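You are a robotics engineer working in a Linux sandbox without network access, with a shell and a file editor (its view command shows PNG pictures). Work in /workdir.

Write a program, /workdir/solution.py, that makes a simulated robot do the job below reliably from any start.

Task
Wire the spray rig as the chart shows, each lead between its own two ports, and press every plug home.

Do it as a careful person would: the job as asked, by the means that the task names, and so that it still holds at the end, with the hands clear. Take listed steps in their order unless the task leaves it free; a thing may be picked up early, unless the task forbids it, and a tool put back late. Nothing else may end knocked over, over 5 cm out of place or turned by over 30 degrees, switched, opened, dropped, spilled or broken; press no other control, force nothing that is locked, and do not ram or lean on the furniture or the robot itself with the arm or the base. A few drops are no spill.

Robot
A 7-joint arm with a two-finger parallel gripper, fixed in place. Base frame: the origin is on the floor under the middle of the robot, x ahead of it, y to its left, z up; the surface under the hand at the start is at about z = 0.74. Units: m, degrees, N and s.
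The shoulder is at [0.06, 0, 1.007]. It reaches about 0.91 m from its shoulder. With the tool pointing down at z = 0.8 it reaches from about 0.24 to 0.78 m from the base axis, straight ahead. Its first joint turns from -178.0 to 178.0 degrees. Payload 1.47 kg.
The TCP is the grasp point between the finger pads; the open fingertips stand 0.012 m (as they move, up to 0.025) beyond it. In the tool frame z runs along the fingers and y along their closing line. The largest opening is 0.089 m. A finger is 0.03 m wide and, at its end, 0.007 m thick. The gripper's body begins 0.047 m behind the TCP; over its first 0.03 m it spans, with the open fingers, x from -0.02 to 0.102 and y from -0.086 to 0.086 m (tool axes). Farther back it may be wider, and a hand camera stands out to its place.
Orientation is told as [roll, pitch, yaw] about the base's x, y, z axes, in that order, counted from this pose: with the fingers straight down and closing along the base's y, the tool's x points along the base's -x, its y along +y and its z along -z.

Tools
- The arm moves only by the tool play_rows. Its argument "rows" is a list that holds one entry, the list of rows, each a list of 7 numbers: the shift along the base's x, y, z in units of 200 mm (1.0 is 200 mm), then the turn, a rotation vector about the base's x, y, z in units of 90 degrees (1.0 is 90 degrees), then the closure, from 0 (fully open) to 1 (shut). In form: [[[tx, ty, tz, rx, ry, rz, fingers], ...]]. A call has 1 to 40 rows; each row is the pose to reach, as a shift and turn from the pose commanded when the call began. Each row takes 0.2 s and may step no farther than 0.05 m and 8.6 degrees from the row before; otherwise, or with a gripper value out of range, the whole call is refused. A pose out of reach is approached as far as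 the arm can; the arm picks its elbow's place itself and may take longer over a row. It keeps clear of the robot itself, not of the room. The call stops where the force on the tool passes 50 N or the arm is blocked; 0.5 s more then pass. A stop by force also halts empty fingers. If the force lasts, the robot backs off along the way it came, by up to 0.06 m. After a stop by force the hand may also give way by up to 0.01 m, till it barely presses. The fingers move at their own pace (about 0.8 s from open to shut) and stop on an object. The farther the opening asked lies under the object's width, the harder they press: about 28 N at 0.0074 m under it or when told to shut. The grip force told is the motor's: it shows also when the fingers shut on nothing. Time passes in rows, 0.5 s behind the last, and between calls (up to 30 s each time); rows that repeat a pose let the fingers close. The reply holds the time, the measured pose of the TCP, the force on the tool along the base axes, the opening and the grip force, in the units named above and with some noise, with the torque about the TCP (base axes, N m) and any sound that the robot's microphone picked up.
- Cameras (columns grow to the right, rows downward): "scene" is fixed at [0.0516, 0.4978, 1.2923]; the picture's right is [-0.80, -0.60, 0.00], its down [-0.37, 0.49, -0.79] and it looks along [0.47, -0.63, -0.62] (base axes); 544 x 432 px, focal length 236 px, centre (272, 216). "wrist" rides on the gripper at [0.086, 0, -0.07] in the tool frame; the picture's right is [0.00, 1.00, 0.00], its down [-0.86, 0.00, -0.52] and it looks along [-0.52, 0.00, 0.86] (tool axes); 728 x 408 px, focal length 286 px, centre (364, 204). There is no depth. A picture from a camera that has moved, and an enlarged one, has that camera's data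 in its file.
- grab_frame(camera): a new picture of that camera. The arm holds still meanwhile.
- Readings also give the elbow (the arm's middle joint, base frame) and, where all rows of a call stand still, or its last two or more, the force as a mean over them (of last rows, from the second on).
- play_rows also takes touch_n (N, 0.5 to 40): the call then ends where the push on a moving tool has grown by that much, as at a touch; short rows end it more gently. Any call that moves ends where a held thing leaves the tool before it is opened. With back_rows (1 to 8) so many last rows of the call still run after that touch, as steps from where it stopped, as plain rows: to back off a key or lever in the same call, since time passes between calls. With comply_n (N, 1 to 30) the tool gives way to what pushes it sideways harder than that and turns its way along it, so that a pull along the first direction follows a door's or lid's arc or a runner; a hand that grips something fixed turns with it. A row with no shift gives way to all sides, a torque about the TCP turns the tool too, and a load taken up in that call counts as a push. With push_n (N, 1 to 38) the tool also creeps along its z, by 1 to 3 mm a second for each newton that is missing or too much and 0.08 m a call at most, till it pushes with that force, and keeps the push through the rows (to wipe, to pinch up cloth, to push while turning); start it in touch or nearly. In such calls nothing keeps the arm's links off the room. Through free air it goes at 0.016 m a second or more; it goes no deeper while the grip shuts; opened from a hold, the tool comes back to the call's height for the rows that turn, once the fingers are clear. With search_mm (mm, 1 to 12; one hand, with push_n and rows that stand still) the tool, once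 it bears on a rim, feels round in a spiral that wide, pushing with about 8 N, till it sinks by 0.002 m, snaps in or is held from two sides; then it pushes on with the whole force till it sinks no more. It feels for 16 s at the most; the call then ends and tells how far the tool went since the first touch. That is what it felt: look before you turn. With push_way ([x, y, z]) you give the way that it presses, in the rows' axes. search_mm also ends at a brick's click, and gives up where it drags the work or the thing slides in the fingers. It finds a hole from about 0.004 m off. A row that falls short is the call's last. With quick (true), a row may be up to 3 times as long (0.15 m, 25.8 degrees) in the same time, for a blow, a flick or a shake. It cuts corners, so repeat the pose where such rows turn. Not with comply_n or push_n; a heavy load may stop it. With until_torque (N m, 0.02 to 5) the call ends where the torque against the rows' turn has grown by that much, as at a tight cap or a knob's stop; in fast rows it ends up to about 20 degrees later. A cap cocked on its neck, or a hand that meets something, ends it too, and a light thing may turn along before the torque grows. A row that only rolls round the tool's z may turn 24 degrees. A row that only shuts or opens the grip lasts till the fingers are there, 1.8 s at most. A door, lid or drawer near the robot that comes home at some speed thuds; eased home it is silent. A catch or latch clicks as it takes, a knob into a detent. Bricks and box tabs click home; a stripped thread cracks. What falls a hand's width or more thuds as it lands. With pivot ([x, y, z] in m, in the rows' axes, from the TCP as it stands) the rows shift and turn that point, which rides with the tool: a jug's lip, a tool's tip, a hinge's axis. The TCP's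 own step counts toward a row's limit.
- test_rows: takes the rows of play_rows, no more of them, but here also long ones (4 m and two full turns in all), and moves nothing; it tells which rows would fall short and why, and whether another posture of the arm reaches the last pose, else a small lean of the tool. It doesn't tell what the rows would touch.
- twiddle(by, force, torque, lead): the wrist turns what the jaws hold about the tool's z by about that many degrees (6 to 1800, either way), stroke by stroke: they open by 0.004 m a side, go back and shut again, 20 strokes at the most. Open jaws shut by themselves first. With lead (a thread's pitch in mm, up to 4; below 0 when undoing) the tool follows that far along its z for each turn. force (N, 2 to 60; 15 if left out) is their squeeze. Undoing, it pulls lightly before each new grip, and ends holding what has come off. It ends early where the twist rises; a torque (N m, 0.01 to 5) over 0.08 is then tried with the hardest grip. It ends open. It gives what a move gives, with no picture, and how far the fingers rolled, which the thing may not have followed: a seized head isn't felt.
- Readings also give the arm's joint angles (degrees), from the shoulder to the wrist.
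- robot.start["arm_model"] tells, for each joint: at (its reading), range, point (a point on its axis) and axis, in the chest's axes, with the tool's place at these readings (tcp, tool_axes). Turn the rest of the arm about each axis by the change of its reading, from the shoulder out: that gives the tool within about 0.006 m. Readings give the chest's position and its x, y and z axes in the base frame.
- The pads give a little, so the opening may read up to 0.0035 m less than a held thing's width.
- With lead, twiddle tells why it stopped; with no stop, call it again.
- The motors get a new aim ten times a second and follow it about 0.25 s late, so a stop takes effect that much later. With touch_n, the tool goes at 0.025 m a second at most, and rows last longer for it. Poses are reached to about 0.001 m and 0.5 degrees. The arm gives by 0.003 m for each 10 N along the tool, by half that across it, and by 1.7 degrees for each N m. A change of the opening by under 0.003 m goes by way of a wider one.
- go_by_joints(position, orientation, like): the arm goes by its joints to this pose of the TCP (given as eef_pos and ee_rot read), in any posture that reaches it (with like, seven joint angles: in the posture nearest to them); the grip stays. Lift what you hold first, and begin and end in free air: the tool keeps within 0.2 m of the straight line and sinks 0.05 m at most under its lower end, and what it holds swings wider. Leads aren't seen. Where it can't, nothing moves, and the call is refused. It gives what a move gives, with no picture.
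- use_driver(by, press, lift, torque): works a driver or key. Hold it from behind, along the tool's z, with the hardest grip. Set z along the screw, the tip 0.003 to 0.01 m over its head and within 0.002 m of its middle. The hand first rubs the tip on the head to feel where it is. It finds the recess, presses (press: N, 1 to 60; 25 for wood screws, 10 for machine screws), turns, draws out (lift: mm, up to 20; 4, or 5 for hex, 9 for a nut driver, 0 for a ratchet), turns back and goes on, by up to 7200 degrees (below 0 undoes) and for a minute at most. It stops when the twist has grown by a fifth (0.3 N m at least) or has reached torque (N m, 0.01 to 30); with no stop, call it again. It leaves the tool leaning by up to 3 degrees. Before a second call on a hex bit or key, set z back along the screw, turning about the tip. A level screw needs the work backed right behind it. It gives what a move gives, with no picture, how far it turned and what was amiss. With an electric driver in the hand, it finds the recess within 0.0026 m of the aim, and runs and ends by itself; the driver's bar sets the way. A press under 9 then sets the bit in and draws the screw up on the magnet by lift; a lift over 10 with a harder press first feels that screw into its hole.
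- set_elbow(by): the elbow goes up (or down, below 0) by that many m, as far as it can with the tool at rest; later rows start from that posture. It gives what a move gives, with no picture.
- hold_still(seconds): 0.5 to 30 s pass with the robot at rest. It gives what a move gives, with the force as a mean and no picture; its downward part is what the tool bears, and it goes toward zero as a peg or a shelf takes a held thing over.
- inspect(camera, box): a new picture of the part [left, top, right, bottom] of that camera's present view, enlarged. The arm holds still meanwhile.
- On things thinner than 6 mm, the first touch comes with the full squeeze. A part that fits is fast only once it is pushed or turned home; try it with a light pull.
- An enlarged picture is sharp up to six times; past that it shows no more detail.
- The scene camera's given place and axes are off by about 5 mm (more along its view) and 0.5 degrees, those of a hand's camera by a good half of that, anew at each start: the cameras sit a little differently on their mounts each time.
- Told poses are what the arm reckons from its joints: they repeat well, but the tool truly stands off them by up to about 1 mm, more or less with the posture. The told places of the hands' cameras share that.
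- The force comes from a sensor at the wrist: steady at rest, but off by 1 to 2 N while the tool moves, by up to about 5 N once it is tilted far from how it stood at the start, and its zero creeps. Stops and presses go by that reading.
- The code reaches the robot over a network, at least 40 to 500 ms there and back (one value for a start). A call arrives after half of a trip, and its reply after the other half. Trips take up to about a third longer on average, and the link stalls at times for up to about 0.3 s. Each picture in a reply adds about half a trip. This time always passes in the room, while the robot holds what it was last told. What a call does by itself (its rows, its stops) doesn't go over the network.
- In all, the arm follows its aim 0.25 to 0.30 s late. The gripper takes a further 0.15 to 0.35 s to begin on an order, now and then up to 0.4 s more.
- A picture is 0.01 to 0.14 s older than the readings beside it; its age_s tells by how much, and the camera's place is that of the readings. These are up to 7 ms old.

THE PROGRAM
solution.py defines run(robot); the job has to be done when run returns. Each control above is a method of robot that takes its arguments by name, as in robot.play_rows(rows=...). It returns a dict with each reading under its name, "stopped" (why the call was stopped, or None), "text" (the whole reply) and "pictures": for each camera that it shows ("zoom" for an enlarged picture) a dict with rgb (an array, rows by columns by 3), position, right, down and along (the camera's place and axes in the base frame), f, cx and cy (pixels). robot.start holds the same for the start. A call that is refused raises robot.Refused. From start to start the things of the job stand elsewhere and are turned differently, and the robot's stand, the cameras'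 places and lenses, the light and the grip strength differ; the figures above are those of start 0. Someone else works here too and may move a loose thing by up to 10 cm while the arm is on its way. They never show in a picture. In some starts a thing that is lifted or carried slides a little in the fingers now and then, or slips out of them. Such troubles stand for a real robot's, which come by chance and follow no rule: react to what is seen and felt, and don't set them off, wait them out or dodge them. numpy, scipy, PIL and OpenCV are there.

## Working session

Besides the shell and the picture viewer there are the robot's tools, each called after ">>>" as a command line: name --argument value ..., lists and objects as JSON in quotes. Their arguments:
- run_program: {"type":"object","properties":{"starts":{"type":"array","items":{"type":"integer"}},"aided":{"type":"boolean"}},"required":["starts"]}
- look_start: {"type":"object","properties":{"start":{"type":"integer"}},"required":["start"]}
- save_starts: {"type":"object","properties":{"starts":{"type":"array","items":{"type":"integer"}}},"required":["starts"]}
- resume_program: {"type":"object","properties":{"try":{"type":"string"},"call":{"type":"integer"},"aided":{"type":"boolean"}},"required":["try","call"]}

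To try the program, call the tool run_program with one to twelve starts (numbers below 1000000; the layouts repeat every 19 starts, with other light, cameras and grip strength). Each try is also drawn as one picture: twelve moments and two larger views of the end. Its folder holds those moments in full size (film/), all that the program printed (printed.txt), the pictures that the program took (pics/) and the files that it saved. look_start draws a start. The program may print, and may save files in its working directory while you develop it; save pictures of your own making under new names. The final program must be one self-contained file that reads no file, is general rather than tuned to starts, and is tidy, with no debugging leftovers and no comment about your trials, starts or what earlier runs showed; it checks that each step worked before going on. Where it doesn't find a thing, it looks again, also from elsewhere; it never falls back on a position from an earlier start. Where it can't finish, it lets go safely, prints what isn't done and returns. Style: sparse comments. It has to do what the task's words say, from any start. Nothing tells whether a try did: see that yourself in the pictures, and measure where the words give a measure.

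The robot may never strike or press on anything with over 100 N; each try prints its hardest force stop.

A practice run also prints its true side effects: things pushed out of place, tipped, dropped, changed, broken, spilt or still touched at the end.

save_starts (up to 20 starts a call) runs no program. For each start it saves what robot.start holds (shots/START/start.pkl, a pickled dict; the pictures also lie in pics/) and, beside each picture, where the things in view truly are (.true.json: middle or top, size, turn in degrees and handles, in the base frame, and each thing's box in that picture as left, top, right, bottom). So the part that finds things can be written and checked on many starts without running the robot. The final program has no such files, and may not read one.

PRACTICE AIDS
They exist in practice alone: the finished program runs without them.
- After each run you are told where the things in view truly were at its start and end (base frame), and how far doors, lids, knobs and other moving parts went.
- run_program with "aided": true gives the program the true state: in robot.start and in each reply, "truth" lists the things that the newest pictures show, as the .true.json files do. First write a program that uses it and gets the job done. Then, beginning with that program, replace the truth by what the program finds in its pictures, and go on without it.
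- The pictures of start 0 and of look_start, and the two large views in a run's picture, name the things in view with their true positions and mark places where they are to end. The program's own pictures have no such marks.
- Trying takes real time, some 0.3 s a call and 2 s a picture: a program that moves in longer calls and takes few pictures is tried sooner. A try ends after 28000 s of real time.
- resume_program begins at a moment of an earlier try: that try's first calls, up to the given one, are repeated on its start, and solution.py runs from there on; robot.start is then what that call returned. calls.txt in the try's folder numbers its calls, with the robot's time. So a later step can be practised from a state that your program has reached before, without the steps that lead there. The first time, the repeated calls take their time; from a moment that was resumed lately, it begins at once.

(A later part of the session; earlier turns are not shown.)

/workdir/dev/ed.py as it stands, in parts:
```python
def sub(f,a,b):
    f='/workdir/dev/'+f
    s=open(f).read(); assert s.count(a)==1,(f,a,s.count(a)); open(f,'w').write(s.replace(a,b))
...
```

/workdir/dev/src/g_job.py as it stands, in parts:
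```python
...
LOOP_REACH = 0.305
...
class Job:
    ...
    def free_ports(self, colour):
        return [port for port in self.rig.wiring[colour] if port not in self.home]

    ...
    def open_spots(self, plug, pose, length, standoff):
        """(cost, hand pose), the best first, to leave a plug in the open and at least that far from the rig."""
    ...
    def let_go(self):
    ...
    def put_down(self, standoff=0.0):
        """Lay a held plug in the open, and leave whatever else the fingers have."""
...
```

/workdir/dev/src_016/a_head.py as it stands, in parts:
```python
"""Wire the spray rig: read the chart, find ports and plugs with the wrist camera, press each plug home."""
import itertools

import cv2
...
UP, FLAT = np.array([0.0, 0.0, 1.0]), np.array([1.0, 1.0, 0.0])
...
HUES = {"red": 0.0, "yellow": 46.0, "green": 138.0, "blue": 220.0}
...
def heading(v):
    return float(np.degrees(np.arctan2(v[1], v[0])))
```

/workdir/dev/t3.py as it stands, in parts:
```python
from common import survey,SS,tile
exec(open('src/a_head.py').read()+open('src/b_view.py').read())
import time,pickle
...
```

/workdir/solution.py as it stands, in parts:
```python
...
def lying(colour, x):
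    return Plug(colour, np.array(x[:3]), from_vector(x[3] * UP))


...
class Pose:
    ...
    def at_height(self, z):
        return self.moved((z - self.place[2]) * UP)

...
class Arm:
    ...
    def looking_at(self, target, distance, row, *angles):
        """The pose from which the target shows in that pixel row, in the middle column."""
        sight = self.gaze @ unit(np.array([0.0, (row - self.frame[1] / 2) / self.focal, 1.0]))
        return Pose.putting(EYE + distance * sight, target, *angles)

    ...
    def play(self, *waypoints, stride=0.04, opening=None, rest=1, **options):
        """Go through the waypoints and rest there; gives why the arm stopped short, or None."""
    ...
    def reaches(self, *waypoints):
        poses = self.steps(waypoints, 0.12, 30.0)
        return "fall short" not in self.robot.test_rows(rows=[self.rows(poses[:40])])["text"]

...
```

```bash
cd /workdir/dev; cat src/f_survey.py; cat dbg.py; cat lint.py
```

```text
# ---------------------------------------------------------------- the rig and the table

class Rig:
    """The row of ports, the wiring that the chart asks for and the camera's mount, found by looking around."""

    def __init__(self, arm):
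        self.arm = arm
        self.mount = np.zeros(6)
        pictures = self.find_ports()
        self.table = self.middle[2] - PORT_HEIGHT
        self.wiring = self.find_wiring(pictures)

    def set_ports(self, ports):
        self.ports, self.middle = ports, (ports[0] + ports[-1]) / 2
        self.left = unit(ports[0] - ports[-1])
        self.inward = np.cross(self.left, UP)
        self.yaw = heading(self.inward)

    def standoff(self, points):
        return (self.middle - points) @ self.inward

    def shoot(self, target, distance, row, yaw, lean, box=None):
        """A picture of the target, turned at least as far as the last joint needs; None if it is out of reach."""
        pose = self.arm.looking_at(target, distance, row, max(yaw, self.arm.bearing(target) + 14), lean)
        return None if self.arm.play(pose, rest=3) else self.arm.picture(box)

    def find_ports(self):
        for x, y in ((0.44, -0.1), (0.38, -0.2), (0.38, 0.05), (0.38, -0.35), (0.38, 0.25)):
            place = np.array([x, y, TABLE_GUESS + 0.32])
            self.arm.jump(Pose(place, max(0.0, self.arm.bearing(place) + 16), 20))
            pictures = [self.arm.picture()]
            ports = row_of_rings(find_rings(View(pictures[0])))
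            if len(ports) < 2 * len(HUES):
                continue
            self.set_ports(ports)
            for target, distance, row, yaw, lean in ((ports[-2], 0.29, 215, -10, 30), (self.middle, 0.27, 215, 0, 30),
                                                     (ports[1], 0.29, 215, 0, 30), (self.middle, 0.30, 225, 0, 0)):
                pictures.append(self.shoot(target, distance, row, self.yaw + yaw, lean))
            before = self.middle - 0.18 * self.inward
            pictures.append(self.shoot(before, 0.25, 170, self.yaw + 85, 0))
            pictures = [picture for picture in pictures if picture]
            self.mount, ports, seen = calibrate(pictures, ports)
            self.set_ports(ports)
            if seen.min() >= 2:
                return pictures
            self.arm.play(self.arm.aim.at_height(place[2]))
        raise Stuck("the rig's ports were not all found")

    def find_wiring(self, pictures):
        gaps = np.r_[1.0, np.linalg.norm(np.diff(self.ports, axis=0), axis=1), 1.0]
        widths = np.minimum(np.minimum(gaps[:-1], gaps[1:]) * 0.4, 0.040)
        views = [View(picture, self.mount) for picture in pictures]
        labels = [port_labels(views, port, self.left, width) for port, width in zip(self.ports, widths)]
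        for side, distance in ((0.0, 0.44), (0.1, 0.5), (-0.1, 0.5), (0.0, 0.38), (0.28, 0.52), (-0.28, 0.52)):
            target = self.middle + 0.19 * (self.inward + UP) + side * self.left
            picture = self.shoot(target, distance, 140, self.yaw, 30, self.arm.window(1.7, 0.5, 0.0))
            wiring = picture and read_chart(View(picture, self.mount), labels)
            if wiring:
                return wiring
        raise Stuck("the chart could not be read")



# ---- dev logging
import pickle as _pk, time as _time
np.set_printoptions(precision=4, suppress=True, linewidth=200)
_LOG = open('log.txt', 'w'); _PICS = []; _STATE = {'n': 0, 'truth': None}
def log(*a): print(*a, file=_LOG, flush=True)
class Spy:
    def __init__(s, r): s._r = r; s.start = r.start; s.Refused = r.Refused
    def __getattr__(s, name):
        def f(**kw):
            _STATE['n'] += 1
            try: rep = getattr(s._r, name)(**kw)
            except s.Refused as e:
                log('  #%d' % _STATE['n'], name, 'REFUSED', e); raise
            known = ('time', 'eef_pos', 'ee_rot', 'wrist_force', 'moment', 'gripper_width', 'finger_force', 'joint angles', 'elbow', 'chest', 'joints allow')
            extra = [l[:150] for l in rep['text'].split('\n') if not l.startswith(known)]
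            if 'eef_pos' in rep:
                _STATE['t'] = rep['time']
                log('  #%d' % _STATE['n'], name[:4], {k: v for k, v in kw.items() if k in ('touch_n', 'push_n', 'search_mm')} or '', rep['time'], rep['eef_pos'], rep['ee_rot'], 'F', rep['wrist_force'], 'w', rep['gripper_width'], [int(j) for j in rep['joint angles']], extra or '')
            elif rep['pictures']:
                p = dict(list(rep['pictures'].values())[0]); p['truth'] = rep.get('truth'); p['n'] = _STATE['n']; _STATE['truth'] = rep.get('truth')
                p['rgb'] = cv2.imencode('.png', np.ascontiguousarray(p['rgb'], np.uint8))[1]; _PICS.append(p)
                log('  #%d' % _STATE['n'], name)
            else: log('  #%d' % _STATE['n'], name, extra)
            return rep
        return f
def dump(**kw): _pk.dump(dict(pics=_PICS, **kw), open('log.pkl', 'wb'))
_run = run
def run(robot):
    try: _run(Spy(robot))
    finally:
        j = _STATE.get('job'); dump(mount=j and j.rig.mount, ports=j and j.rig.ports, offset=j and j.arm.camera_offset)
import symtable,builtins,sys,ast,re
s=open('/workdir/solution.py').read(); t=symtable.symtable(s,'s','exec')
G={x.get_name() for x in t.get_symbols() if x.is_assigned() or x.is_imported() or x.is_namespace()}|set(dir(builtins)); used=set()
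def walk(t):
    for x in t.get_symbols():
        if x.is_global() and x.is_referenced():
            used.add(x.get_name())
            if x.get_name() not in G: print('UNDEFINED',x.get_name(),'in',t.get_name())
    for c in t.get_children(): walk(c)
walk(t); print('unused globals',sorted(G-set(dir(builtins))-used-{'run'}))
T=ast.parse(s); defs={n.name for n in ast.walk(T) if isinstance(n,ast.FunctionDef)}|{n.attr for n in ast.walk(T) if isinstance(n,ast.Attribute) and isinstance(n.ctx,ast.Store)}
for n in ast.walk(T):
    if isinstance(n,ast.Attribute):
        b=n.value.id if isinstance(n.value,ast.Name) else getattr(n.value,'attr',None)
        if b in('self','arm','rig','scene','job','plug','pose','aim','view') and n.attr not in defs: print('NO ATTR',b,n.attr,n.lineno)
print('once',[d for d in defs if len(re.findall(r'\b'+d+r'\b',s))==1])
```

```bash
cd /workdir/dev; sed -n 1,300p src/g_job.py
```

```text
class Scene:
    """The loose plugs in some views, and the places of the table that each lead covers."""

    def __init__(self, rig):
        self.rig = rig
        self.plugs = {colour: [] for colour in HUES}
        self.points = {colour: np.zeros((0, 3)) for colour in HUES}

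    def add(self, view, plugged, wanted):
        rig, colours = self.rig, Colours(view)
        taken = [view.on_plane(view.project(plug.centre), (rig.table + SIDE_HALF) * UP) for plug in plugged]

        def loose(place):
            return rig.standoff(place) > -0.05 and all(np.linalg.norm(place - other) > 0.012 for other in taken)

        for colour in HUES:
            points = view.on_plane(np.argwhere(colours.mask[colour])[:, ::-1], (rig.table + 0.004) * UP)
            mirrored = np.abs((points @ rig.left)[:, None] - rig.ports @ rig.left).min(axis=1) < 0.038
            points = np.vstack([self.points[colour], points[rig.standoff(points) > np.where(mirrored, -0.002, -0.06)]])
            self.points[colour] = np.unique(np.round(points * FLAT, 3), axis=0)
        for colour in wanted:
            found = distinct(self.plugs[colour] + find_plugs(view, colours, colour, rig.table, loose))
            self.plugs[colour] = [self.right_way_round(plug) for plug in found]
        return self

    def right_way_round(self, plug):
        turned = Plug(plug.colour, plug.centre, plug.axes * (-1, -1, 1), plug.score)
        return turned if len(self.cable(plug)) < 3 and len(self.cable(turned)) > 6 else plug

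    def foreign(self, colour):
        return np.vstack([points for name, points in self.points.items() if name != colour])

    def all_plugs(self):
        return [plug for plugs in self.plugs.values() for plug in plugs]

    def clutter(self, colour, centre, yaw, opening):
        """Square millimetres of lead where the fingers would come down, not counting what they are to take."""
        spines = [(plug.at(np.linspace(-TAIL, TIP, 240)[:, None]), 0.005) for plug in self.all_plugs()]
        leads = [(points, opening / 2 + 0.002 if name == colour else 0.0) for name, points in self.points.items()]
        count = 0
        for points, own_width in spines + leads:
            along, across, _ = np.abs((points - centre) @ turn("z", yaw)).T
            count += np.count_nonzero((along < FINGER_HALF + 0.001) & (across >= own_width)
                                      & (across < opening / 2 + FINGER_THICK + 0.001))
        return count

    def hemmed_in(self, plug):
        return self.clutter(plug.colour, plug.at(-0.003), plug.yaw, PLUG_OPENING) > 12

    def buried(self, plug):
        """Whether another lead runs over the plug, or another plug leaves no room for a finger."""
        along, across, _ = ((self.foreign(plug.colour) - plug.centre) @ plug.axes).T
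        over = (along > -BODY_HALF) & (along < TIP) & (np.abs(across) < np.where(along < BODY_HALF, 0.005, 0.002))
        beside = [np.abs((other.centre - plug.centre) @ plug.axes) for other in self.all_plugs() if other is not plug]
        return np.count_nonzero(over) > 10 or any(x < 0.04 and y < (0.027 if x < 0.03 else 0.022) for x, y, _ in beside)

    def cable(self, plug, step=0.005):
        """(length, place, direction) along a plug's cable, as far as it can be followed."""
        points, place, way = self.points[plug.colour], plug.at(-TAIL) * FLAT, -plug.axes[:, 0]
        trace = []
        for length in np.arange(step, CABLE_LENGTH + 0.1, step):
            offsets = points - place
            distance = np.linalg.norm(offsets, axis=1)
            for reach, cosine in ((0.02, 0.75), (0.04, 0.9), (0.02, 0.3 if length > 0.02 else -0.3)):
                ahead = offsets[(distance > 0.004) & (distance < reach) & (offsets @ way > cosine * distance)]
                if len(ahead) > 5:
                    break
            else:
                break
            way = unit(np.median(unit(ahead), axis=0) + 1e-6 * way)
            place = place + step * way
            close = points[np.linalg.norm(points - place, axis=1) < 0.009]
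            if len(close) > 10:
                middle = close.mean(axis=0)
                tangent = np.linalg.svd(close - middle, full_matrices=False)[2][0]
                trace.append((length, middle, tangent if tangent @ way > 0 else -tangent))
        return trace

    def far_end(self, plug):
        """Where the other plug of a lead must be hidden: at the end of what shows of its cable."""
        return [lying(plug.colour, [*(place + (self.rig.table + SIDE_HALF) * UP), np.radians(heading(way))])
                for length, place, way in self.cable(plug)[-2:-1] if length > 0.2]


# ---------------------------------------------------------------- the job

PLUG_OPENING, CABLE_OPENING = 0.024, 0.016
GRASP_LEAN, HEEL_BACK, HOVER = 20.0, BODY_HALF + 0.003, 0.075
CABLE_GRIPS = ((0, 0, FINGER_HALF), (12, 0, 0.004), (18, 0, 0.003), (18, -20, 0.003), (18, 20, 0.003))
PRESS_FORCE, SNAG_FORCE = 17.0, 3.5
LOOP_REACH = 0.305
HOME_GAP, SAG = 0.0012, 0.0007
ROUNDS = 60


class Job:
    def __init__(self, arm):
        self.arm, self.rig = arm, Rig(arm)
        self.colour_of = {port: colour for colour, ports in self.rig.wiring.items() for port in ports}
        self.home, self.in_doubt = set(), set()
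        self.scene = Scene(self.rig)
        self.target = self.grip = self.last_drawn = None
        self.attempts = []
        self.shifts = dict.fromkeys(HUES, 0)

    def seated(self, port, gap=0.0):
        rig = self.rig
        return Plug(self.colour_of[port], rig.ports[port] - (BODY_HALF + gap) * rig.inward, turn("z", rig.yaw))

    def free_ports(self, colour):
        return [port for port in self.rig.wiring[colour] if port not in self.home]

    def tried(self, kind, place):
        return sum(kind == k and np.linalg.norm(place - p) < 0.02 for k, p in self.attempts)

    # ------------------------------------------------------------ looking

    def view(self, box=None):
        return View(self.arm.picture(box), self.rig.mount)

    def go_above(self, standoff=0.16, side=0.0, distance=0.54, lean=-13.0):
        arm, rig = self.arm, self.rig
        if arm.aim.place[2] < rig.table + 0.2:
            arm.play(arm.aim.at_height(rig.table + 0.2), rest=0)
        target = rig.middle - standoff * rig.inward + side * rig.left - PORT_HEIGHT * UP
        arm.jump(arm.looking_at(target, distance, 135, 180 + rig.yaw, lean))

    def look_for_plugs(self):
        """Look down on the table, and from further places while no plug shows."""
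        plugged = [self.seated(port) for port in self.home]
        wanted = [colour for colour in HUES if self.free_ports(colour)]
        for standoff, side in ((0.16, 0.0), (0.2, 0.2), (0.2, -0.2), (0.34, 0.0)):
            self.go_above(standoff, side)
            scene = self.scene = Scene(self.rig)
            for across in (0.05, 0.95):
                scene.add(self.view(self.arm.window(1.5, across, 0.0)), plugged, wanted)
            for colour in wanted:
                known = scene.plugs[colour] + [plug for plug in plugged if plug.colour == colour]
                if len(known) == 1:
                    scene.plugs[colour] += scene.far_end(known[0])
                scene.plugs[colour] = scene.plugs[colour][:len(self.free_ports(colour))]
            if any(plug.score or self.tried(self.draw_free, plug.centre) < 2 for plug in scene.all_plugs()):
                return

    def close_look(self, place, yaw, wanted):
        arm = self.arm
        poses = [arm.looking_at(place, 0.26, 100, yaw, *tilt) for tilt in ((0, 0), (20, 0), (0, 18), (0, -18), (-15, 0))]
        arm.move(self.reachable(poses), opening=PLUG_OPENING, rest=3)
        view = self.view(arm.window(2.25, 0.5, 0.04))
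        return Scene(self.rig).add(view, [self.seated(port) for port in self.home], wanted)

    def look_at_grip(self):
        """Measure the held plug in the hand's frame; gives the view."""
        pose, view = self.arm.pose(), self.view(self.arm.window(3.4, 0.5, 0.73))
        plug = fit_held(view, Plug(self.grip.colour, pose.point(self.grip.centre), pose.axes @ self.grip.axes))
        sides = plane_grid(plug.centre, plug.axes[:, 0], plug.axes[:, 1], TIP - 0.003, 0.006, 0.001)
        shown = {name: view.sample(cover, sides).mean() for name, cover in Colours(view).cover.items()}
        log('grip', ((plug.centre - pose.place) @ pose.axes - self.grip.centre) @ self.grip.axes * 1000, np.degrees(to_vector(pose.axes.T @ plug.axes))[1].round(1), round(plug.score, 2), shown[plug.colour])
        if plug.score < 0.45 or shown.pop(plug.colour) < 0.03 or max(shown.values()) > 0.15:
            raise Stuck("the plug does not sit well in the fingers")
        self.grip = Plug(plug.colour, (plug.centre - pose.place) @ pose.axes, pose.axes.T @ plug.axes)
        return view

    def gap_seen(self, port, whole):
        """How far a port's plug stands off the face; None where the port holds none."""
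        home = self.seated(port)
        view = self.view(self.arm.window_on(5, whole.project(home.centre)))
        colours = Colours(view)

        def pose(x):
            return Plug(home.colour, home.centre + home.axes @ x[:3], home.axes @ from_vector(x[3:]))

        spread = np.array([0.008, 0.001, 0.0005, 0.5, 0.03, 0.06])
        plug = max((fit_outline(view, colours, pose, [-gap, 0, 0, 0.2, 0, 0], spread) for gap in (0, 0.007)),
                   key=lambda fit: fit.score)
        offset = (home.centre - plug.centre) @ home.axes
        log('seen', port, offset * 1000, round(plug.score, 2))
        return offset[0] if plug.score > 0.45 and offset[0] < PIN_LENGTH and np.hypot(*offset[1:]) < 0.005 else None

    # ------------------------------------------------------------ planning

    def clearance(self, pose):
        """How far the hand stays off the rig and the plugs in it."""
        points = pose.point(HAND)
        overhang = np.interp(points[:, 2] - self.rig.table, (0.07, 0.08, 0.16, 0.18), (0, 0.005, 0.005, 0.08))
        room = (self.rig.standoff(points) + overhang).min()
        for port in self.home:
            body = self.rig.ports[port] - np.linspace(0.005, 0.05, 6)[:, None] * self.rig.inward
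            room = min(room, np.linalg.norm(points[:, None] - body, axis=2).min() - 0.018)
        return room

    def workable(self, place):
        """Whether a place lies in front of the rig and at a handy distance from the robot."""
        rig = self.rig
        return (0.3 < np.hypot(*place[:2]) < 0.72 and rig.standoff(place) < 0.41
                and abs((place - rig.middle) @ rig.left) < 0.53)

    def reachable(self, poses):
        for pose in poses:
            if self.arm.reaches(pose):
                return pose
        raise Stuck("the place is out of reach")

    def grasp_pose(self, plug, lean=GRASP_LEAN):
        heel = plug.at(-HEEL_BACK) * FLAT + self.rig.table * UP
        return Pose.putting(HEEL, heel, self.arm.unwrapped(plug.yaw, plug.centre), lean)

    def port_for(self, plug):
        """The port that leaves no loop in the lead."""
        other = next((other for other in self.scene.plugs[plug.colour] if other is not plug), plug)
        on_left = np.cross(plug.axes[:, 0] + other.axes[:, 0], plug.centre - other.centre)[2] > 0
        return self.free_ports(plug.colour)[0 if on_left else -1]

    def shadow(self, colour, point):
        """How deep a point lies in the ground over which a lead's loop will hang once it is wired."""
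        left, right = self.rig.ports[self.rig.wiring[colour]] @ self.rig.left
        room = LOOP_REACH - self.rig.standoff(point)
        return min(room, (left - right) / 2 * room / LOOP_REACH + 0.055 - abs(point @ self.rig.left - (left + right) / 2))

    def walled_in(self, plug):
        return self.clearance(self.grasp_pose(plug)) < 0.003

    def hindered(self, plug):
        return not plug.score or self.walled_in(plug) or self.scene.buried(plug)

    def choose(self):
        """What to do next, and to which plug: leads by the rig go first, and no loop may come to lie on a plug."""
        options = []
        for plug in self.scene.all_plugs():
            lead = self.scene.plugs[plug.colour]
            rank = (min(self.rig.standoff(end.centre) for end in lead) + 0.4 * self.rig.standoff(plug.centre)
                    + 0.3 * len(self.free_ports(plug.colour)))
            need = -1.5 if self.walled_in(plug) else 0.05 if self.hindered(plug) else 0.5
            options.append((rank + need + 0.03 * (self.port_for(plug) == self.last_drawn), self.draw_free, plug))
            if not self.walled_in(plug):
                rank += 0.7 * self.hindered(plug) + 0.1 * any(map(self.hindered, lead))
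                options.append((rank + 0.015 * self.scene.hemmed_in(plug), self.wire, plug))
        log('STEP', [(round(float(c), 2), a.__name__[0], p.colour[0], p.centre[:2].round(3).tolist(), round(p.yaw), round(float(p.score), 2)) for c, a, p in sorted(options, key=lambda o: o[0])])
        if not options:
            raise Stuck("no loose plug is in sight")
        _, action, plug = min(options, key=lambda o: o[0] + 0.45 * self.tried(o[1], o[2].centre))
        in_the_way = [other for other in self.scene.all_plugs()
                      if other.colour != plug.colour and self.shadow(plug.colour, other.centre) > 0.01
                      and self.shifts[other.colour] < 3 and not self.tried(self.shift, other.centre)]
        if action == self.wire and in_the_way:
            return self.shift, max(in_the_way, key=lambda other: self.rig.standoff(other.centre))
        return action, plug

    def cable_holds(self, plug):
        """(cost, length, place, pose): the best holds on each stretch of a plug's cable."""
        arm, stretches = self.arm, {}
        for length, place, way in self.scene.cable(plug):
            if not 0.022 < length < 0.7 * CABLE_LENGTH:
                continue
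            cost = (0.7 * length + 0.15 * self.tried("hold", place) + 3 * max(np.linalg.norm(place) - 0.72, 0)
                    + 0.01 * self.scene.clutter(plug.colour, place, heading(way), CABLE_OPENING))
            for flip, (lean, skew, from_heel) in itertools.product((0, 180), CABLE_GRIPS):
                pose = Pose.putting(HEEL + turn("y", lean)[:, 0] * from_heel, place + self.rig.table * UP,
                                    arm.unwrapped(heading(way) + flip + skew, place), lean)
                twist, room = abs(arm.twist(pose)), self.clearance(pose)
                if twist < 157 and room > -0.005:
                    awkward = 0.004 * lean + 0.001 * abs(skew) + 1e-4 * twist + 30 * max(-room, 0)
                    stretches.setdefault((length // 0.05, flip), []).append((cost + awkward, length, place, pose))
        return [min(holds, key=lambda hold: hold[0]) for holds in stretches.values()]

    def carries(self, plug, pose, length, toll):
        """(effort, hand pose, plug as left) for moves of a hand that holds a lead, length behind its plug."""
        anchors = [self.seated(port).at(-TAIL) for port in self.home if self.colour_of[port] == plug.colour]
        rod, stiff = (plug.centre - pose.place) * FLAT, length < 0.05
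        for direction in range(0, 360, 15):
            way, trailing, crossed = turn("z", direction)[:, 0], rod, 0
            for distance in np.arange(0.02, 0.33, 0.02) if stiff or way @ unit(rod) < 0.3 else ():
                place = pose.place + distance * way
                crossed += toll(place * FLAT) + 0.04 * max(-way @ plug.axes[:, 0] - 0.3, 0) * stiff
                trailing = unit(trailing - 0.02 * way) * min(np.linalg.norm(trailing - 0.02 * way), length + TAIL)
                taut = any(np.linalg.norm(place - anchor) > CABLE_LENGTH - length - 0.08 for anchor in anchors)
                if taut or not self.workable(place):
                    continue
                for swing in (0, -40, 40, -90, 90) if stiff else (0, -40, 40):
                    end = turn("z", swing) @ rod if stiff else trailing
                    left = lying(plug.colour, [*(place + end) * FLAT, np.radians(plug.yaw + heading(end) - heading(rod))])
                    effort = abs(distance - 0.05) + 0.0006 * abs(swing) + crossed
                    yield effort, Pose(place, *pose.angles + (swing, 0, 0)), left

    def open_spots(self, plug, pose, length, standoff):
        """(cost, hand pose), the best first, to leave a plug in the open and at least that far from the rig."""
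        arm, rig, scene = self.arm, self.rig, self.scene
        twins = [other for other in scene.plugs[plug.colour] if other is not self.target]
        strands = [[other.at(x) for x in np.linspace(-TAIL, TIP, 7)] + [spot[1] for spot in scene.cable(other)[:30]]
                   for other in twins]
        loops = [colour for colour in HUES if not self.free_ports(colour)]
        others, barriers, strangers = (cKDTree(np.vstack([rig.ports, *parts]) * FLAT) for parts in (
            strands + [scene.foreign(plug.colour)], strands + [scene.points[colour] for colour in loops],
            [other.centre for other in scene.all_plugs() if other.colour != plug.colour]))
        if standoff and any(rig.standoff(other.centre) < rig.standoff(plug.centre) for other in twins):
            standoff += 0.05

        def toll(place):
            return (0.01 * (others.query(place)[0] < 0.015) + 0.15 * (barriers.query(place)[0] < 0.015)
                    + 0.04 * (strangers.query(place)[0] < 0.035))
```

```bash
cd /workdir/dev; sed -n 301,600p src/g_job.py
```

```text
        def crosses(twin, end):
            before, after = (np.array([plug.centre, end]) - twin.centre) @ twin.axes
            return before[1] * after[1] < 0 and np.linalg.norm(before) < 0.08 and after[0] > -0.05

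        spots = []
        for effort, goal, left in self.carries(plug, pose, length, toll):
            if abs(arm.twist(goal)) < 160 and self.clearance(goal) > 0.01:
                under = max(0, standoff - rig.standoff(left.centre), *(self.shadow(c, left.centre) for c in loops))
                cramped = (max(0.045 - others.query(left.centre)[0], 0) + under
                           + 0.03 * any(crosses(twin, left.centre) for twin in twins)
                           + 0.5 * max(np.linalg.norm(left.centre) - 0.69, 0)
                           + 2 * max(0.035 - self.clearance(self.grasp_pose(left)), 0)
                           + 0.01 * (abs(wrap(left.yaw - arm.bearing(left.centre))) < 25))
                spots.append((effort + 8 * cramped, goal))
        return sorted(spots, key=lambda spot: spot[0])[:12]

    def facing(self, port, gap, stance):
        """The pose that holds the plug in line with a port, its body a gap off the face."""
        turns, roll = stance
        lean = np.degrees(to_vector(self.grip.axes)[1])
        return Pose.putting(self.grip.centre, self.seated(port, gap).centre, self.rig.yaw + 360 * turns, lean, roll)

    def route(self, port, height):
        """A way to a port and the stance there; the hand rolls about the pin where reach asks for it."""
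        arm, rig = self.arm, self.rig
        lifted = arm.aim.at_height(rig.table + height)
        clear = lifted.moved(-max(0.12 - rig.standoff(lifted.place), 0) * rig.inward)
        nearest = int(arm.aim.angles[0] - rig.yaw > 180)
        for stance in itertools.product((nearest, 1 - nearest), (0, -15, 15, -30, 30, -42, 42)):
            way = [lifted, clear, self.facing(port, 0.09, stance).at_height(lifted.place[2])]
            beyond = self.facing(port, -0.015, stance)
            if arm.reaches(*way, Pose(beyond.place, *beyond.angles + (8 * stance[0] - 4, 0, 0))):
                return way, stance
        raise Stuck("the port is out of reach")

    # ------------------------------------------------------------ handling

    def take(self, pose, opening, lift):
        """Feel down to the table at a grasp pose, and shut the fingers with their tips that far above it."""
        arm = self.arm
        arm.move(pose.moved(HOVER * UP), opening=opening, rest=0)
        arm.move(pose.moved(0.02 * UP), touch_n=4, rest=2)
        arm.settle(pose.moved(0.02 * UP))
        arm.play(arm.aim.moved(-0.024 * UP), stride=0.002, touch_n=2.5)
        short = arm.pose().place[2] - pose.place[2]
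        log('short', round(short, 4), round(lift, 4))
        if short > 0.006:
            raise Stuck("the fingers came down on something")
        arm.move(arm.aim.moved(max(lift - short, 0.0016 if short > 0.002 else 0.0008) * UP))
        arm.move(opening=0.0, rest=2)

    def give_way(self):
        """Follow a sideways pull on the hand until it is slack."""
        arm = self.arm
        for _ in range(5):
            pull = (arm.force() - arm.idle_force) * FLAT
            if np.linalg.norm(pull) < 1.7 or self.clearance(arm.aim.moved(0.015 * unit(pull))) < 0:
                return
            log('GIVE', pull)
            arm.play(arm.aim.moved(0.015 * unit(pull)), touch_n=2 * SNAG_FORCE, rest=3)

    def gently(self, *waypoints):
        """Move until something snags; True where nothing did."""
        if not self.arm.play(*waypoints, touch_n=SNAG_FORCE, rest=3):
            return True
        self.arm.play(rest=3)
        log('SNAG', self.arm.force())
        self.give_way()
        return False

    def let_go(self):
        arm = self.arm
        if arm.opening == 0:
            arm.play(opening=max(CABLE_OPENING, arm.width() + 0.009), rest=2)
        self.grip = None
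        for rise in range(5):
            if arm.aim.place[2] < self.rig.table + 0.13:
                self.give_way()
                outward = arm.aim.place * FLAT
                homeward = -unit(outward) * np.clip(np.linalg.norm(outward) - 0.65, 0, 0.04)
                self.gently(arm.aim.moved(0.06 * UP + homeward if rise else 0.06 * arm.aim.axes[:, 2]))

    def lower(self):
        """Bring the fingertips down to the table, or on to what lies there."""
        arm = self.arm
        drop = arm.aim.point(HAND)[:, 2].min() - self.rig.table - 0.002
        if drop > 0.003:
            arm.play(arm.aim.moved(-drop * UP), stride=0.004, touch_n=3)

    def put_down(self, standoff=0.0):
        """Lay a held plug in the open, and leave whatever else the fingers have."""
        arm, rig = self.arm, self.rig
        grip, self.grip = self.grip, None
        if grip and arm.opening == 0 and arm.width() > 0.002:
            if rig.standoff(arm.aim.place) < 0.05:
                arm.play(arm.aim.moved(-0.03 * rig.inward), stride=0.005)
            self.gently(Pose(arm.aim.place, *arm.aim.angles[:2]).at_height(rig.table + 0.075))
            held = Plug(grip.colour, arm.aim.place + 0.01 * arm.aim.axes[:, 0], arm.aim.axes)
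            goal = next((goal for _, goal in self.open_spots(held, arm.aim, 0.0, standoff) if arm.reaches(goal)), arm.aim)
            log('PUT', held.colour, arm.aim.place[:2], round(arm.aim.angles[0]), goal.place[:2], round(goal.angles[0]))
            self.gently(arm.aim.moved(0.4 * (goal.place - arm.aim.place)), goal)
            self.lower()
        self.let_go()

    def shift(self, plug):
        """Lay a plug beyond the reach of the other leads' loops."""
        self.shifts[plug.colour] += 1
        if self.hindered(plug) or self.scene.hemmed_in(plug):
            self.draw_free(plug, LOOP_REACH)
        else:
            self.pick(plug)
            self.put_down(LOOP_REACH)

    def draw_free(self, plug, standoff=0.0):
        """Take a plug by its cable, slide it from under what lies on it and bring it out into the open."""
        arm, self.last_drawn = self.arm, self.port_for(plug)
        plans = [(cost + effort, place, pose, goal) for cost, length, place, pose in self.cable_holds(plug)
                 for effort, goal in self.open_spots(plug, pose, length, standoff)[::4]]
        for _, place, pose, goal in sorted(plans, key=lambda plan: plan[0]):
            if arm.reaches(pose.moved(HOVER * UP), pose, goal.moved(HOVER * UP)):
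                break
        else:
            raise Stuck(f"the {plug.colour} lead cannot be taken hold of")
        self.attempts.append(("hold", place))
        log('DRAW', plug.colour, place[:2], pose.angles[:2].round(), goal.place[:2], round(goal.angles[0]))
        points = self.close_look(place + self.rig.table * UP, pose.angles[0], []).points[plug.colour]
        along, across, _ = ((points - place) @ turn("z", pose.angles[0])).T
        across = across[(np.abs(along) < FINGER_HALF) & (np.abs(across) < 0.009)]
        if len(across) < 30:
            raise Stuck("the cable is no longer where it was")
        self.take(pose.moved(np.percentile(across, (5, 95)).mean() * pose.axes[:, 1]), CABLE_OPENING, 0.0)
        if not 0.001 < arm.width() < 0.006:
            raise Stuck("the fingers did not shut on the cable alone")
        back = arm.aim.moved(0.04 * unit((place - plug.centre) * FLAT) + 0.008 * UP)
        if not self.scene.buried(plug) or self.clearance(back) < 0:
            back = arm.aim
        lifted = back.moved(0.045 * UP)
        self.gently(back, lifted, lifted.moved(0.4 * (goal.place - back.place)), goal.moved(0.04 * UP))
        log('pic', self.arm.picture() is None)
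        self.lower()
        self.let_go()

    def pick(self, plug):
        arm = self.arm
        scene = self.close_look(plug.centre, self.grasp_pose(plug).angles[0], [plug.colour])
        plug = next((p for p in scene.plugs[plug.colour] if np.linalg.norm(p.centre - plug.centre) < 0.015), None)
        if plug is None or self.clearance(self.grasp_pose(plug)) < 0:
            raise Stuck("the plug no longer lies as it did")
        lean, lift = (GRASP_LEAN / 2, 2 * CABLE_RADIUS + 0.0005) if scene.hemmed_in(plug) else (GRASP_LEAN, 0.0)
        self.take(self.grasp_pose(plug, lean), PLUG_OPENING, lift)
        if abs(arm.width() - 2 * SIDE_HALF) > 0.002:
            raise Stuck("the fingers did not shut on the plug alone")
        pose = arm.pose()
        self.grip = Plug(plug.colour, (plug.centre - pose.place) @ pose.axes * (1, 0, 1), turn("y", lean))
        try:
            arm.move(arm.aim.moved(0.01 * UP), stride=0.005, rest=2)
            self.look_at_grip()
        except Stuck:
            self.grip = None
            self.lower()
            raise

    def gap_felt(self):
        if self.arm.width() < 0.011:
            raise Stuck("the plug left the fingers")
        return self.rig.standoff(self.arm.pose().point(self.grip.centre)) - BODY_HALF

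    def push(self):
        arm = self.arm
        arm.play(arm.aim.moved((self.gap_felt() + 0.013) * self.rig.inward), stride=0.0015, touch_n=PRESS_FORCE)
        log('GAP', round(self.gap_felt(), 4), arm.heard("snap"))
        return arm.heard("snap")

    def press_home(self, search):
        """Press the held plug in; may search for the hole, and grips further back where the fingers meet the rig."""
        arm, inward = self.arm, self.rig.inward
        if self.push():
            return True
        if search and self.gap_felt() > 0.006:
            arm.play(rest=4, push_n=PRESS_FORCE, search_mm=4, push_way=inward.tolist())
            log('SEARCH', round(self.gap_felt(), 4), arm.heard("snap"))
            if arm.heard("snap"):
                return True
        back = (arm.pose().point(HAND[HAND[:, 2] < 0]) - self.rig.middle) @ inward
        if self.gap_felt() < 0.006 and back.max() > -0.0015:
            arm.move(opening=PLUG_OPENING)
            arm.move(arm.aim.moved(-0.006 * inward), stride=0.003)
            self.grip.centre = self.grip.at(0.006)
            arm.move(opening=0.0, rest=2)
            if self.push():
                return True
        return self.gap_felt() < HOME_GAP

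    def wire(self, plug):
        arm, rig, port = self.arm, self.rig, self.port_for(plug)
        self.pick(plug)
        way, stance = self.route(port, 0.1)
        log('CONNECT', plug.colour, port, stance)
        if not self.gently(*way, self.facing(port, 0.032, stance)):
            raise Stuck("the lead snagged or slipped on the way")
        self.in_doubt.add(port)
        nudge = SAG * UP
        for attempt in range(4):
            view = self.look_at_grip()
            if not 0 < self.facing(port, 0, stance).angles[1] < 34:
                raise Stuck("the plug has turned in the fingers")
            hole = locate_ring(view, rig.ports[port], rig.left, 0.003, 0.006)
            aside = 0.0 if hole is None else view.on_plane(hole, rig.middle, rig.inward) - rig.ports[port]
            log('aside', aside, nudge)
            ready = self.facing(port, PIN_LENGTH + 0.006, stance).moved(aside + nudge)
            arm.move(ready, touch_n=SNAG_FORCE, rest=2)
            arm.settle(ready)
            if self.press_home(search=attempt > 0):
                self.home.add(port)
                self.in_doubt.remove(port)
                self.let_go()
                return
            led = arm.pose().place - ready.place
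            nudge = SAG * UP + np.clip(led - (led @ rig.inward) * rig.inward, -0.001, 0.001)
            arm.move(ready, self.facing(port, 0.032, stance), stride=0.005, rest=3)
        raise Stuck("the plug did not go in")

    def reseat(self, port, gap):
        """Take a plug that stands proud of its port and press it in again."""
        arm, axes = self.arm, turn("y", GRASP_LEAN)
        grip = self.grip = Plug(self.colour_of[port], HEEL + axes @ (HEEL_BACK, 0, SIDE_HALF), axes)
        try:
            way, stance = self.route(port, 0.18)
            pose = self.facing(port, gap, stance)
        finally:
            self.grip = None
        arm.move(*way, pose.moved(0.06 * pose.axes[:, 2]), opening=PLUG_OPENING + 0.004)
        arm.move(pose, touch_n=4)
        arm.move(opening=0.0, rest=2)
        self.grip = grip
        if not self.press_home(search=False) and gap > 2 * HOME_GAP:
            raise Stuck("the plug did not go in")
        self.home.add(port)
        self.let_go()

    def check_ports(self):
        """Look at each port that may hold a plug, and press in a plug that stands out further than the rest."""
        self.go_above(distance=0.48, lean=-8.0)
        whole = self.view()
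        gaps = {port: self.gap_seen(port, whole) for port in sorted(self.home | self.in_doubt)}
        self.home = {port for port, gap in gaps.items() if gap is not None}
        usual = np.clip(np.median([gaps[port] for port in self.home - self.in_doubt] or [0]), -0.004, 0.004)
        self.arm.popped, self.in_doubt = False, set()
        for port in sorted(self.home):
            gap = gaps[port] - usual
            if gap > HOME_GAP * (2 if self.tried(self.reseat, self.rig.ports[port]) else 1):
                self.attempts.append((self.reseat, self.rig.ports[port]))
                self.home.remove(port)
                self.in_doubt.add(port)
                self.reseat(port, gap)
                return

    def step(self):
        """Do the next thing; True once every plug has been seen to be home."""
        self.put_down()
        if len(self.home) == len(self.colour_of) or self.in_doubt or self.arm.popped:
            self.check_ports()
            return len(self.home) == len(self.colour_of) and not self.in_doubt
        self.look_for_plugs()
        action, self.target = self.choose()
        self.attempts.append((action, self.target.centre))
        action(self.target)
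        return False


def run(robot):
    troubles = (Stuck, robot.Refused, ValueError, IndexError, cv2.error)
    arm = Arm(robot)
    try:
        job = Job(arm)
    except troubles as trouble:
        print(f"Nothing is wired: {trouble}.")
        return
    _STATE['job'] = job
    for _ in range(ROUNDS):
        try:
            if job.step():
                print("All plugs are home.")
                return
        except troubles as trouble:
            log('STUCK', repr(trouble))
            print(f"Trying again: {trouble}.")
    job.put_down()
    arm.play(arm.aim.at_height(max(arm.aim.place[2], job.rig.table + 0.25)))
    missing = [f"{len(job.free_ports(colour))} {colour} plug(s)" for colour in HUES if job.free_ports(colour)]
    print("Not done:", ", ".join(missing) or "the last check of the plugs")
```

```bash
cd /workdir/dev; cp -r src src_017; cat ed.py; grep -v '^\s*log(' src/g_job.py | awk 'length>120{print NR": "$0}'; for f in src/[a-f]*.py; do awk -v f=$f 'length>120{print f":"NR": "$0}' $f; done; grep -n 'log(' src/[a-f]*.py
```

```text
def sub(f,a,b):
    f='/workdir/dev/'+f
    s=open(f).read(); assert s.count(a)==1,(f,a,s.count(a)); open(f,'w').write(s.replace(a,b))
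def between(f,a,b,new):
    f='/workdir/dev/'+f
    s=open(f).read(); i=s.index(a); j=s.index(b,i+1); open(f,'w').write(s[:i]+new+s[j:])
147:         poses = [arm.looking_at(place, 0.26, 100, yaw, *tilt) for tilt in ((0, 0), (20, 0), (0, 18), (0, -18), (-15, 0))]
216:         return min(room, (left - right) / 2 * room / LOOP_REACH + 0.055 - abs(point @ self.rig.left - (left + right) / 2))
278:                     left = lying(plug.colour, [*(place + end) * FLAT, np.radians(plug.yaw + heading(end) - heading(rod))])
394:             goal = next((goal for _, goal in self.open_spots(held, arm.aim, 0.0, standoff) if arm.reaches(goal)), arm.aim)
src/c_chart.py:21:    return -1.0 if a is None or b is None else float(a[0] @ b[0]) - 0.3 * max(abs(np.log(a[1] / b[1])) - 0.4, 0)
```

```bash
cd /workdir/dev; cat > /tmp/e.py <<'EOF'
import sys; sys.path.insert(0,'/workdir/dev')
from ed import *
g='src/g_job.py'
sub(g,'''        poses = [arm.looking_at(place, 0.26, 100, yaw, *tilt) for tilt in ((0, 0), (20, 0), (0, 18), (0, -18), (-15, 0))]
''','''        tilts = ((0, 0), (20, 0), (0, 18), (0, -18), (-15, 0))
        poses = [arm.looking_at(place, 0.26, 100, yaw, *tilt) for tilt in tilts]
''')
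sub(g,'''        return min(room, (left - right) / 2 * room / LOOP_REACH + 0.055 - abs(point @ self.rig.left - (left + right) / 2))
''','''        half_width = (left - right) / 2 * room / LOOP_REACH + 0.055
        return min(room, half_width - abs(point @ self.rig.left - (left + right) / 2))
''')
sub(g,'''                    left = lying(plug.colour, [*(place + end) * FLAT, np.radians(plug.yaw + heading(end) - heading(rod))])
''','''                    yaw = plug.yaw + heading(end) - heading(rod)
                    left = lying(plug.colour, [*(place + end) * FLAT, np.radians(yaw)])
''')
sub(g,'''            goal = next((goal for _, goal in self.open_spots(held, arm.aim, 0.0, standoff) if arm.reaches(goal)), arm.aim)
''','''            spots = self.open_spots(held, arm.aim, 0.0, standoff)
            goal = next((spot for _, spot in spots if arm.reaches(spot)), arm.aim)
''')
sub(g,'''        action(self.target)
        return False
''','''        action(self.target)
        return False

    def give_up(self):
        missing = [f"{len(self.free_ports(colour))} {colour} plug(s)" for colour in HUES if self.free_ports(colour)]
        print("Not done:", ", ".join(missing) or "the last check of the plugs")
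        try:
            self.put_down()
        finally:
            self.let_go()
            self.arm.play(self.arm.aim.at_height(max(self.arm.aim.place[2], self.rig.table + 0.25)))
''')
s=open(g).read(); i=s.index('    job.put_down()\n    arm.play(arm.aim.at_height(max')
open(g,'w').write(s[:i]+'''    with contextlib.suppress(*troubles):
        job.give_up()
''')
sub('src/a_head.py','import itertools\n','import contextlib\nimport itertools\n')
EOF
python3 /tmp/e.py
cat > final.py <<'EOF'
import glob,re
parts=[]
for f in sorted(glob.glob('/workdir/dev/src/*.py')):
    lines=[l.rstrip() for l in open(f).read().split('\n') if not re.match(r'\s*(log\(|_STATE)',l)]
    parts.append('\n'.join(lines).strip('\n'))
open('/workdir/solution.py','w').write('\n\n\n'.join(parts)+'\n')
EOF
python3 final.py; python3 -m py_compile ../solution.py; python3 lint.py; awk 'length>120{print NR": "length": "$0}' ../solution.py; grep -n 'log(\|_STATE\|open(\|print(' ../solution.py; wc ../solution.py; python3 -m pyflakes ../solution.py; python3 -m pycodestyle --max-line-length=120 ../solution.py; tail -45 ../solution.py; grep -n '#' ../solution.py
```

```text
unused globals []
once ['run']
211:    return -1.0 if a is None or b is None else float(a[0] @ b[0]) - 0.3 * max(abs(np.log(a[1] / b[1])) - 0.4, 0)
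1258:        print("Not done:", ", ".join(missing) or "the last check of the plugs")
1272:        print(f"Nothing is wired: {trouble}.")
1277:                print("All plugs are home.")
1280:            print(f"Trying again: {trouble}.")
 1282  7313 64448 ../solution.py
                self.attempts.append((self.reseat, self.rig.ports[port]))
                self.home.remove(port)
                self.in_doubt.add(port)
                self.reseat(port, gap)
                return

    def step(self):
        """Do the next thing; True once every plug has been seen to be home."""
        self.put_down()
        if len(self.home) == len(self.colour_of) or self.in_doubt or self.arm.popped:
            self.check_ports()
            return len(self.home) == len(self.colour_of) and not self.in_doubt
        self.look_for_plugs()
        action, self.target = self.choose()
        self.attempts.append((action, self.target.centre))
        action(self.target)
        return False

    def give_up(self):
        missing = [f"{len(self.free_ports(colour))} {colour} plug(s)" for colour in HUES if self.free_ports(colour)]
        print("Not done:", ", ".join(missing) or "the last check of the plugs")
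        try:
            self.put_down()
        finally:
            self.let_go()
            self.arm.play(self.arm.aim.at_height(max(self.arm.aim.place[2], self.rig.table + 0.25)))


def run(robot):
    troubles = (Stuck, robot.Refused, ValueError, IndexError, cv2.error)
    arm = Arm(robot)
    try:
        job = Job(arm)
    except troubles as trouble:
        print(f"Nothing is wired: {trouble}.")
        return
    for _ in range(ROUNDS):
        try:
            if job.step():
                print("All plugs are home.")
                return
        except troubles as trouble:
            print(f"Trying again: {trouble}.")
    with contextlib.suppress(*troubles):
        job.give_up()
15:# Parts, in metres. A plug's frame sits in the middle of its body, with x toward the pin.
48:# ---------------------------------------------------------------- pictures
96:# ---------------------------------------------------------------- ports
191:# ---------------------------------------------------------------- chart
264:# ---------------------------------------------------------------- plugs and cables
466:# ---------------------------------------------------------------- arm
468:# The hand's frame: x away from the camera, y along the closing line, z back up the fingers.
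633:# ---------------------------------------------------------------- the rig and the table
779:# ---------------------------------------------------------------- the job
810:    # ------------------------------------------------------------ looking
873:    # ------------------------------------------------------------ planning
1031:    # ------------------------------------------------------------ handling
python3.13: No module named pyflakes
python3.13: No module named pycodestyle
```

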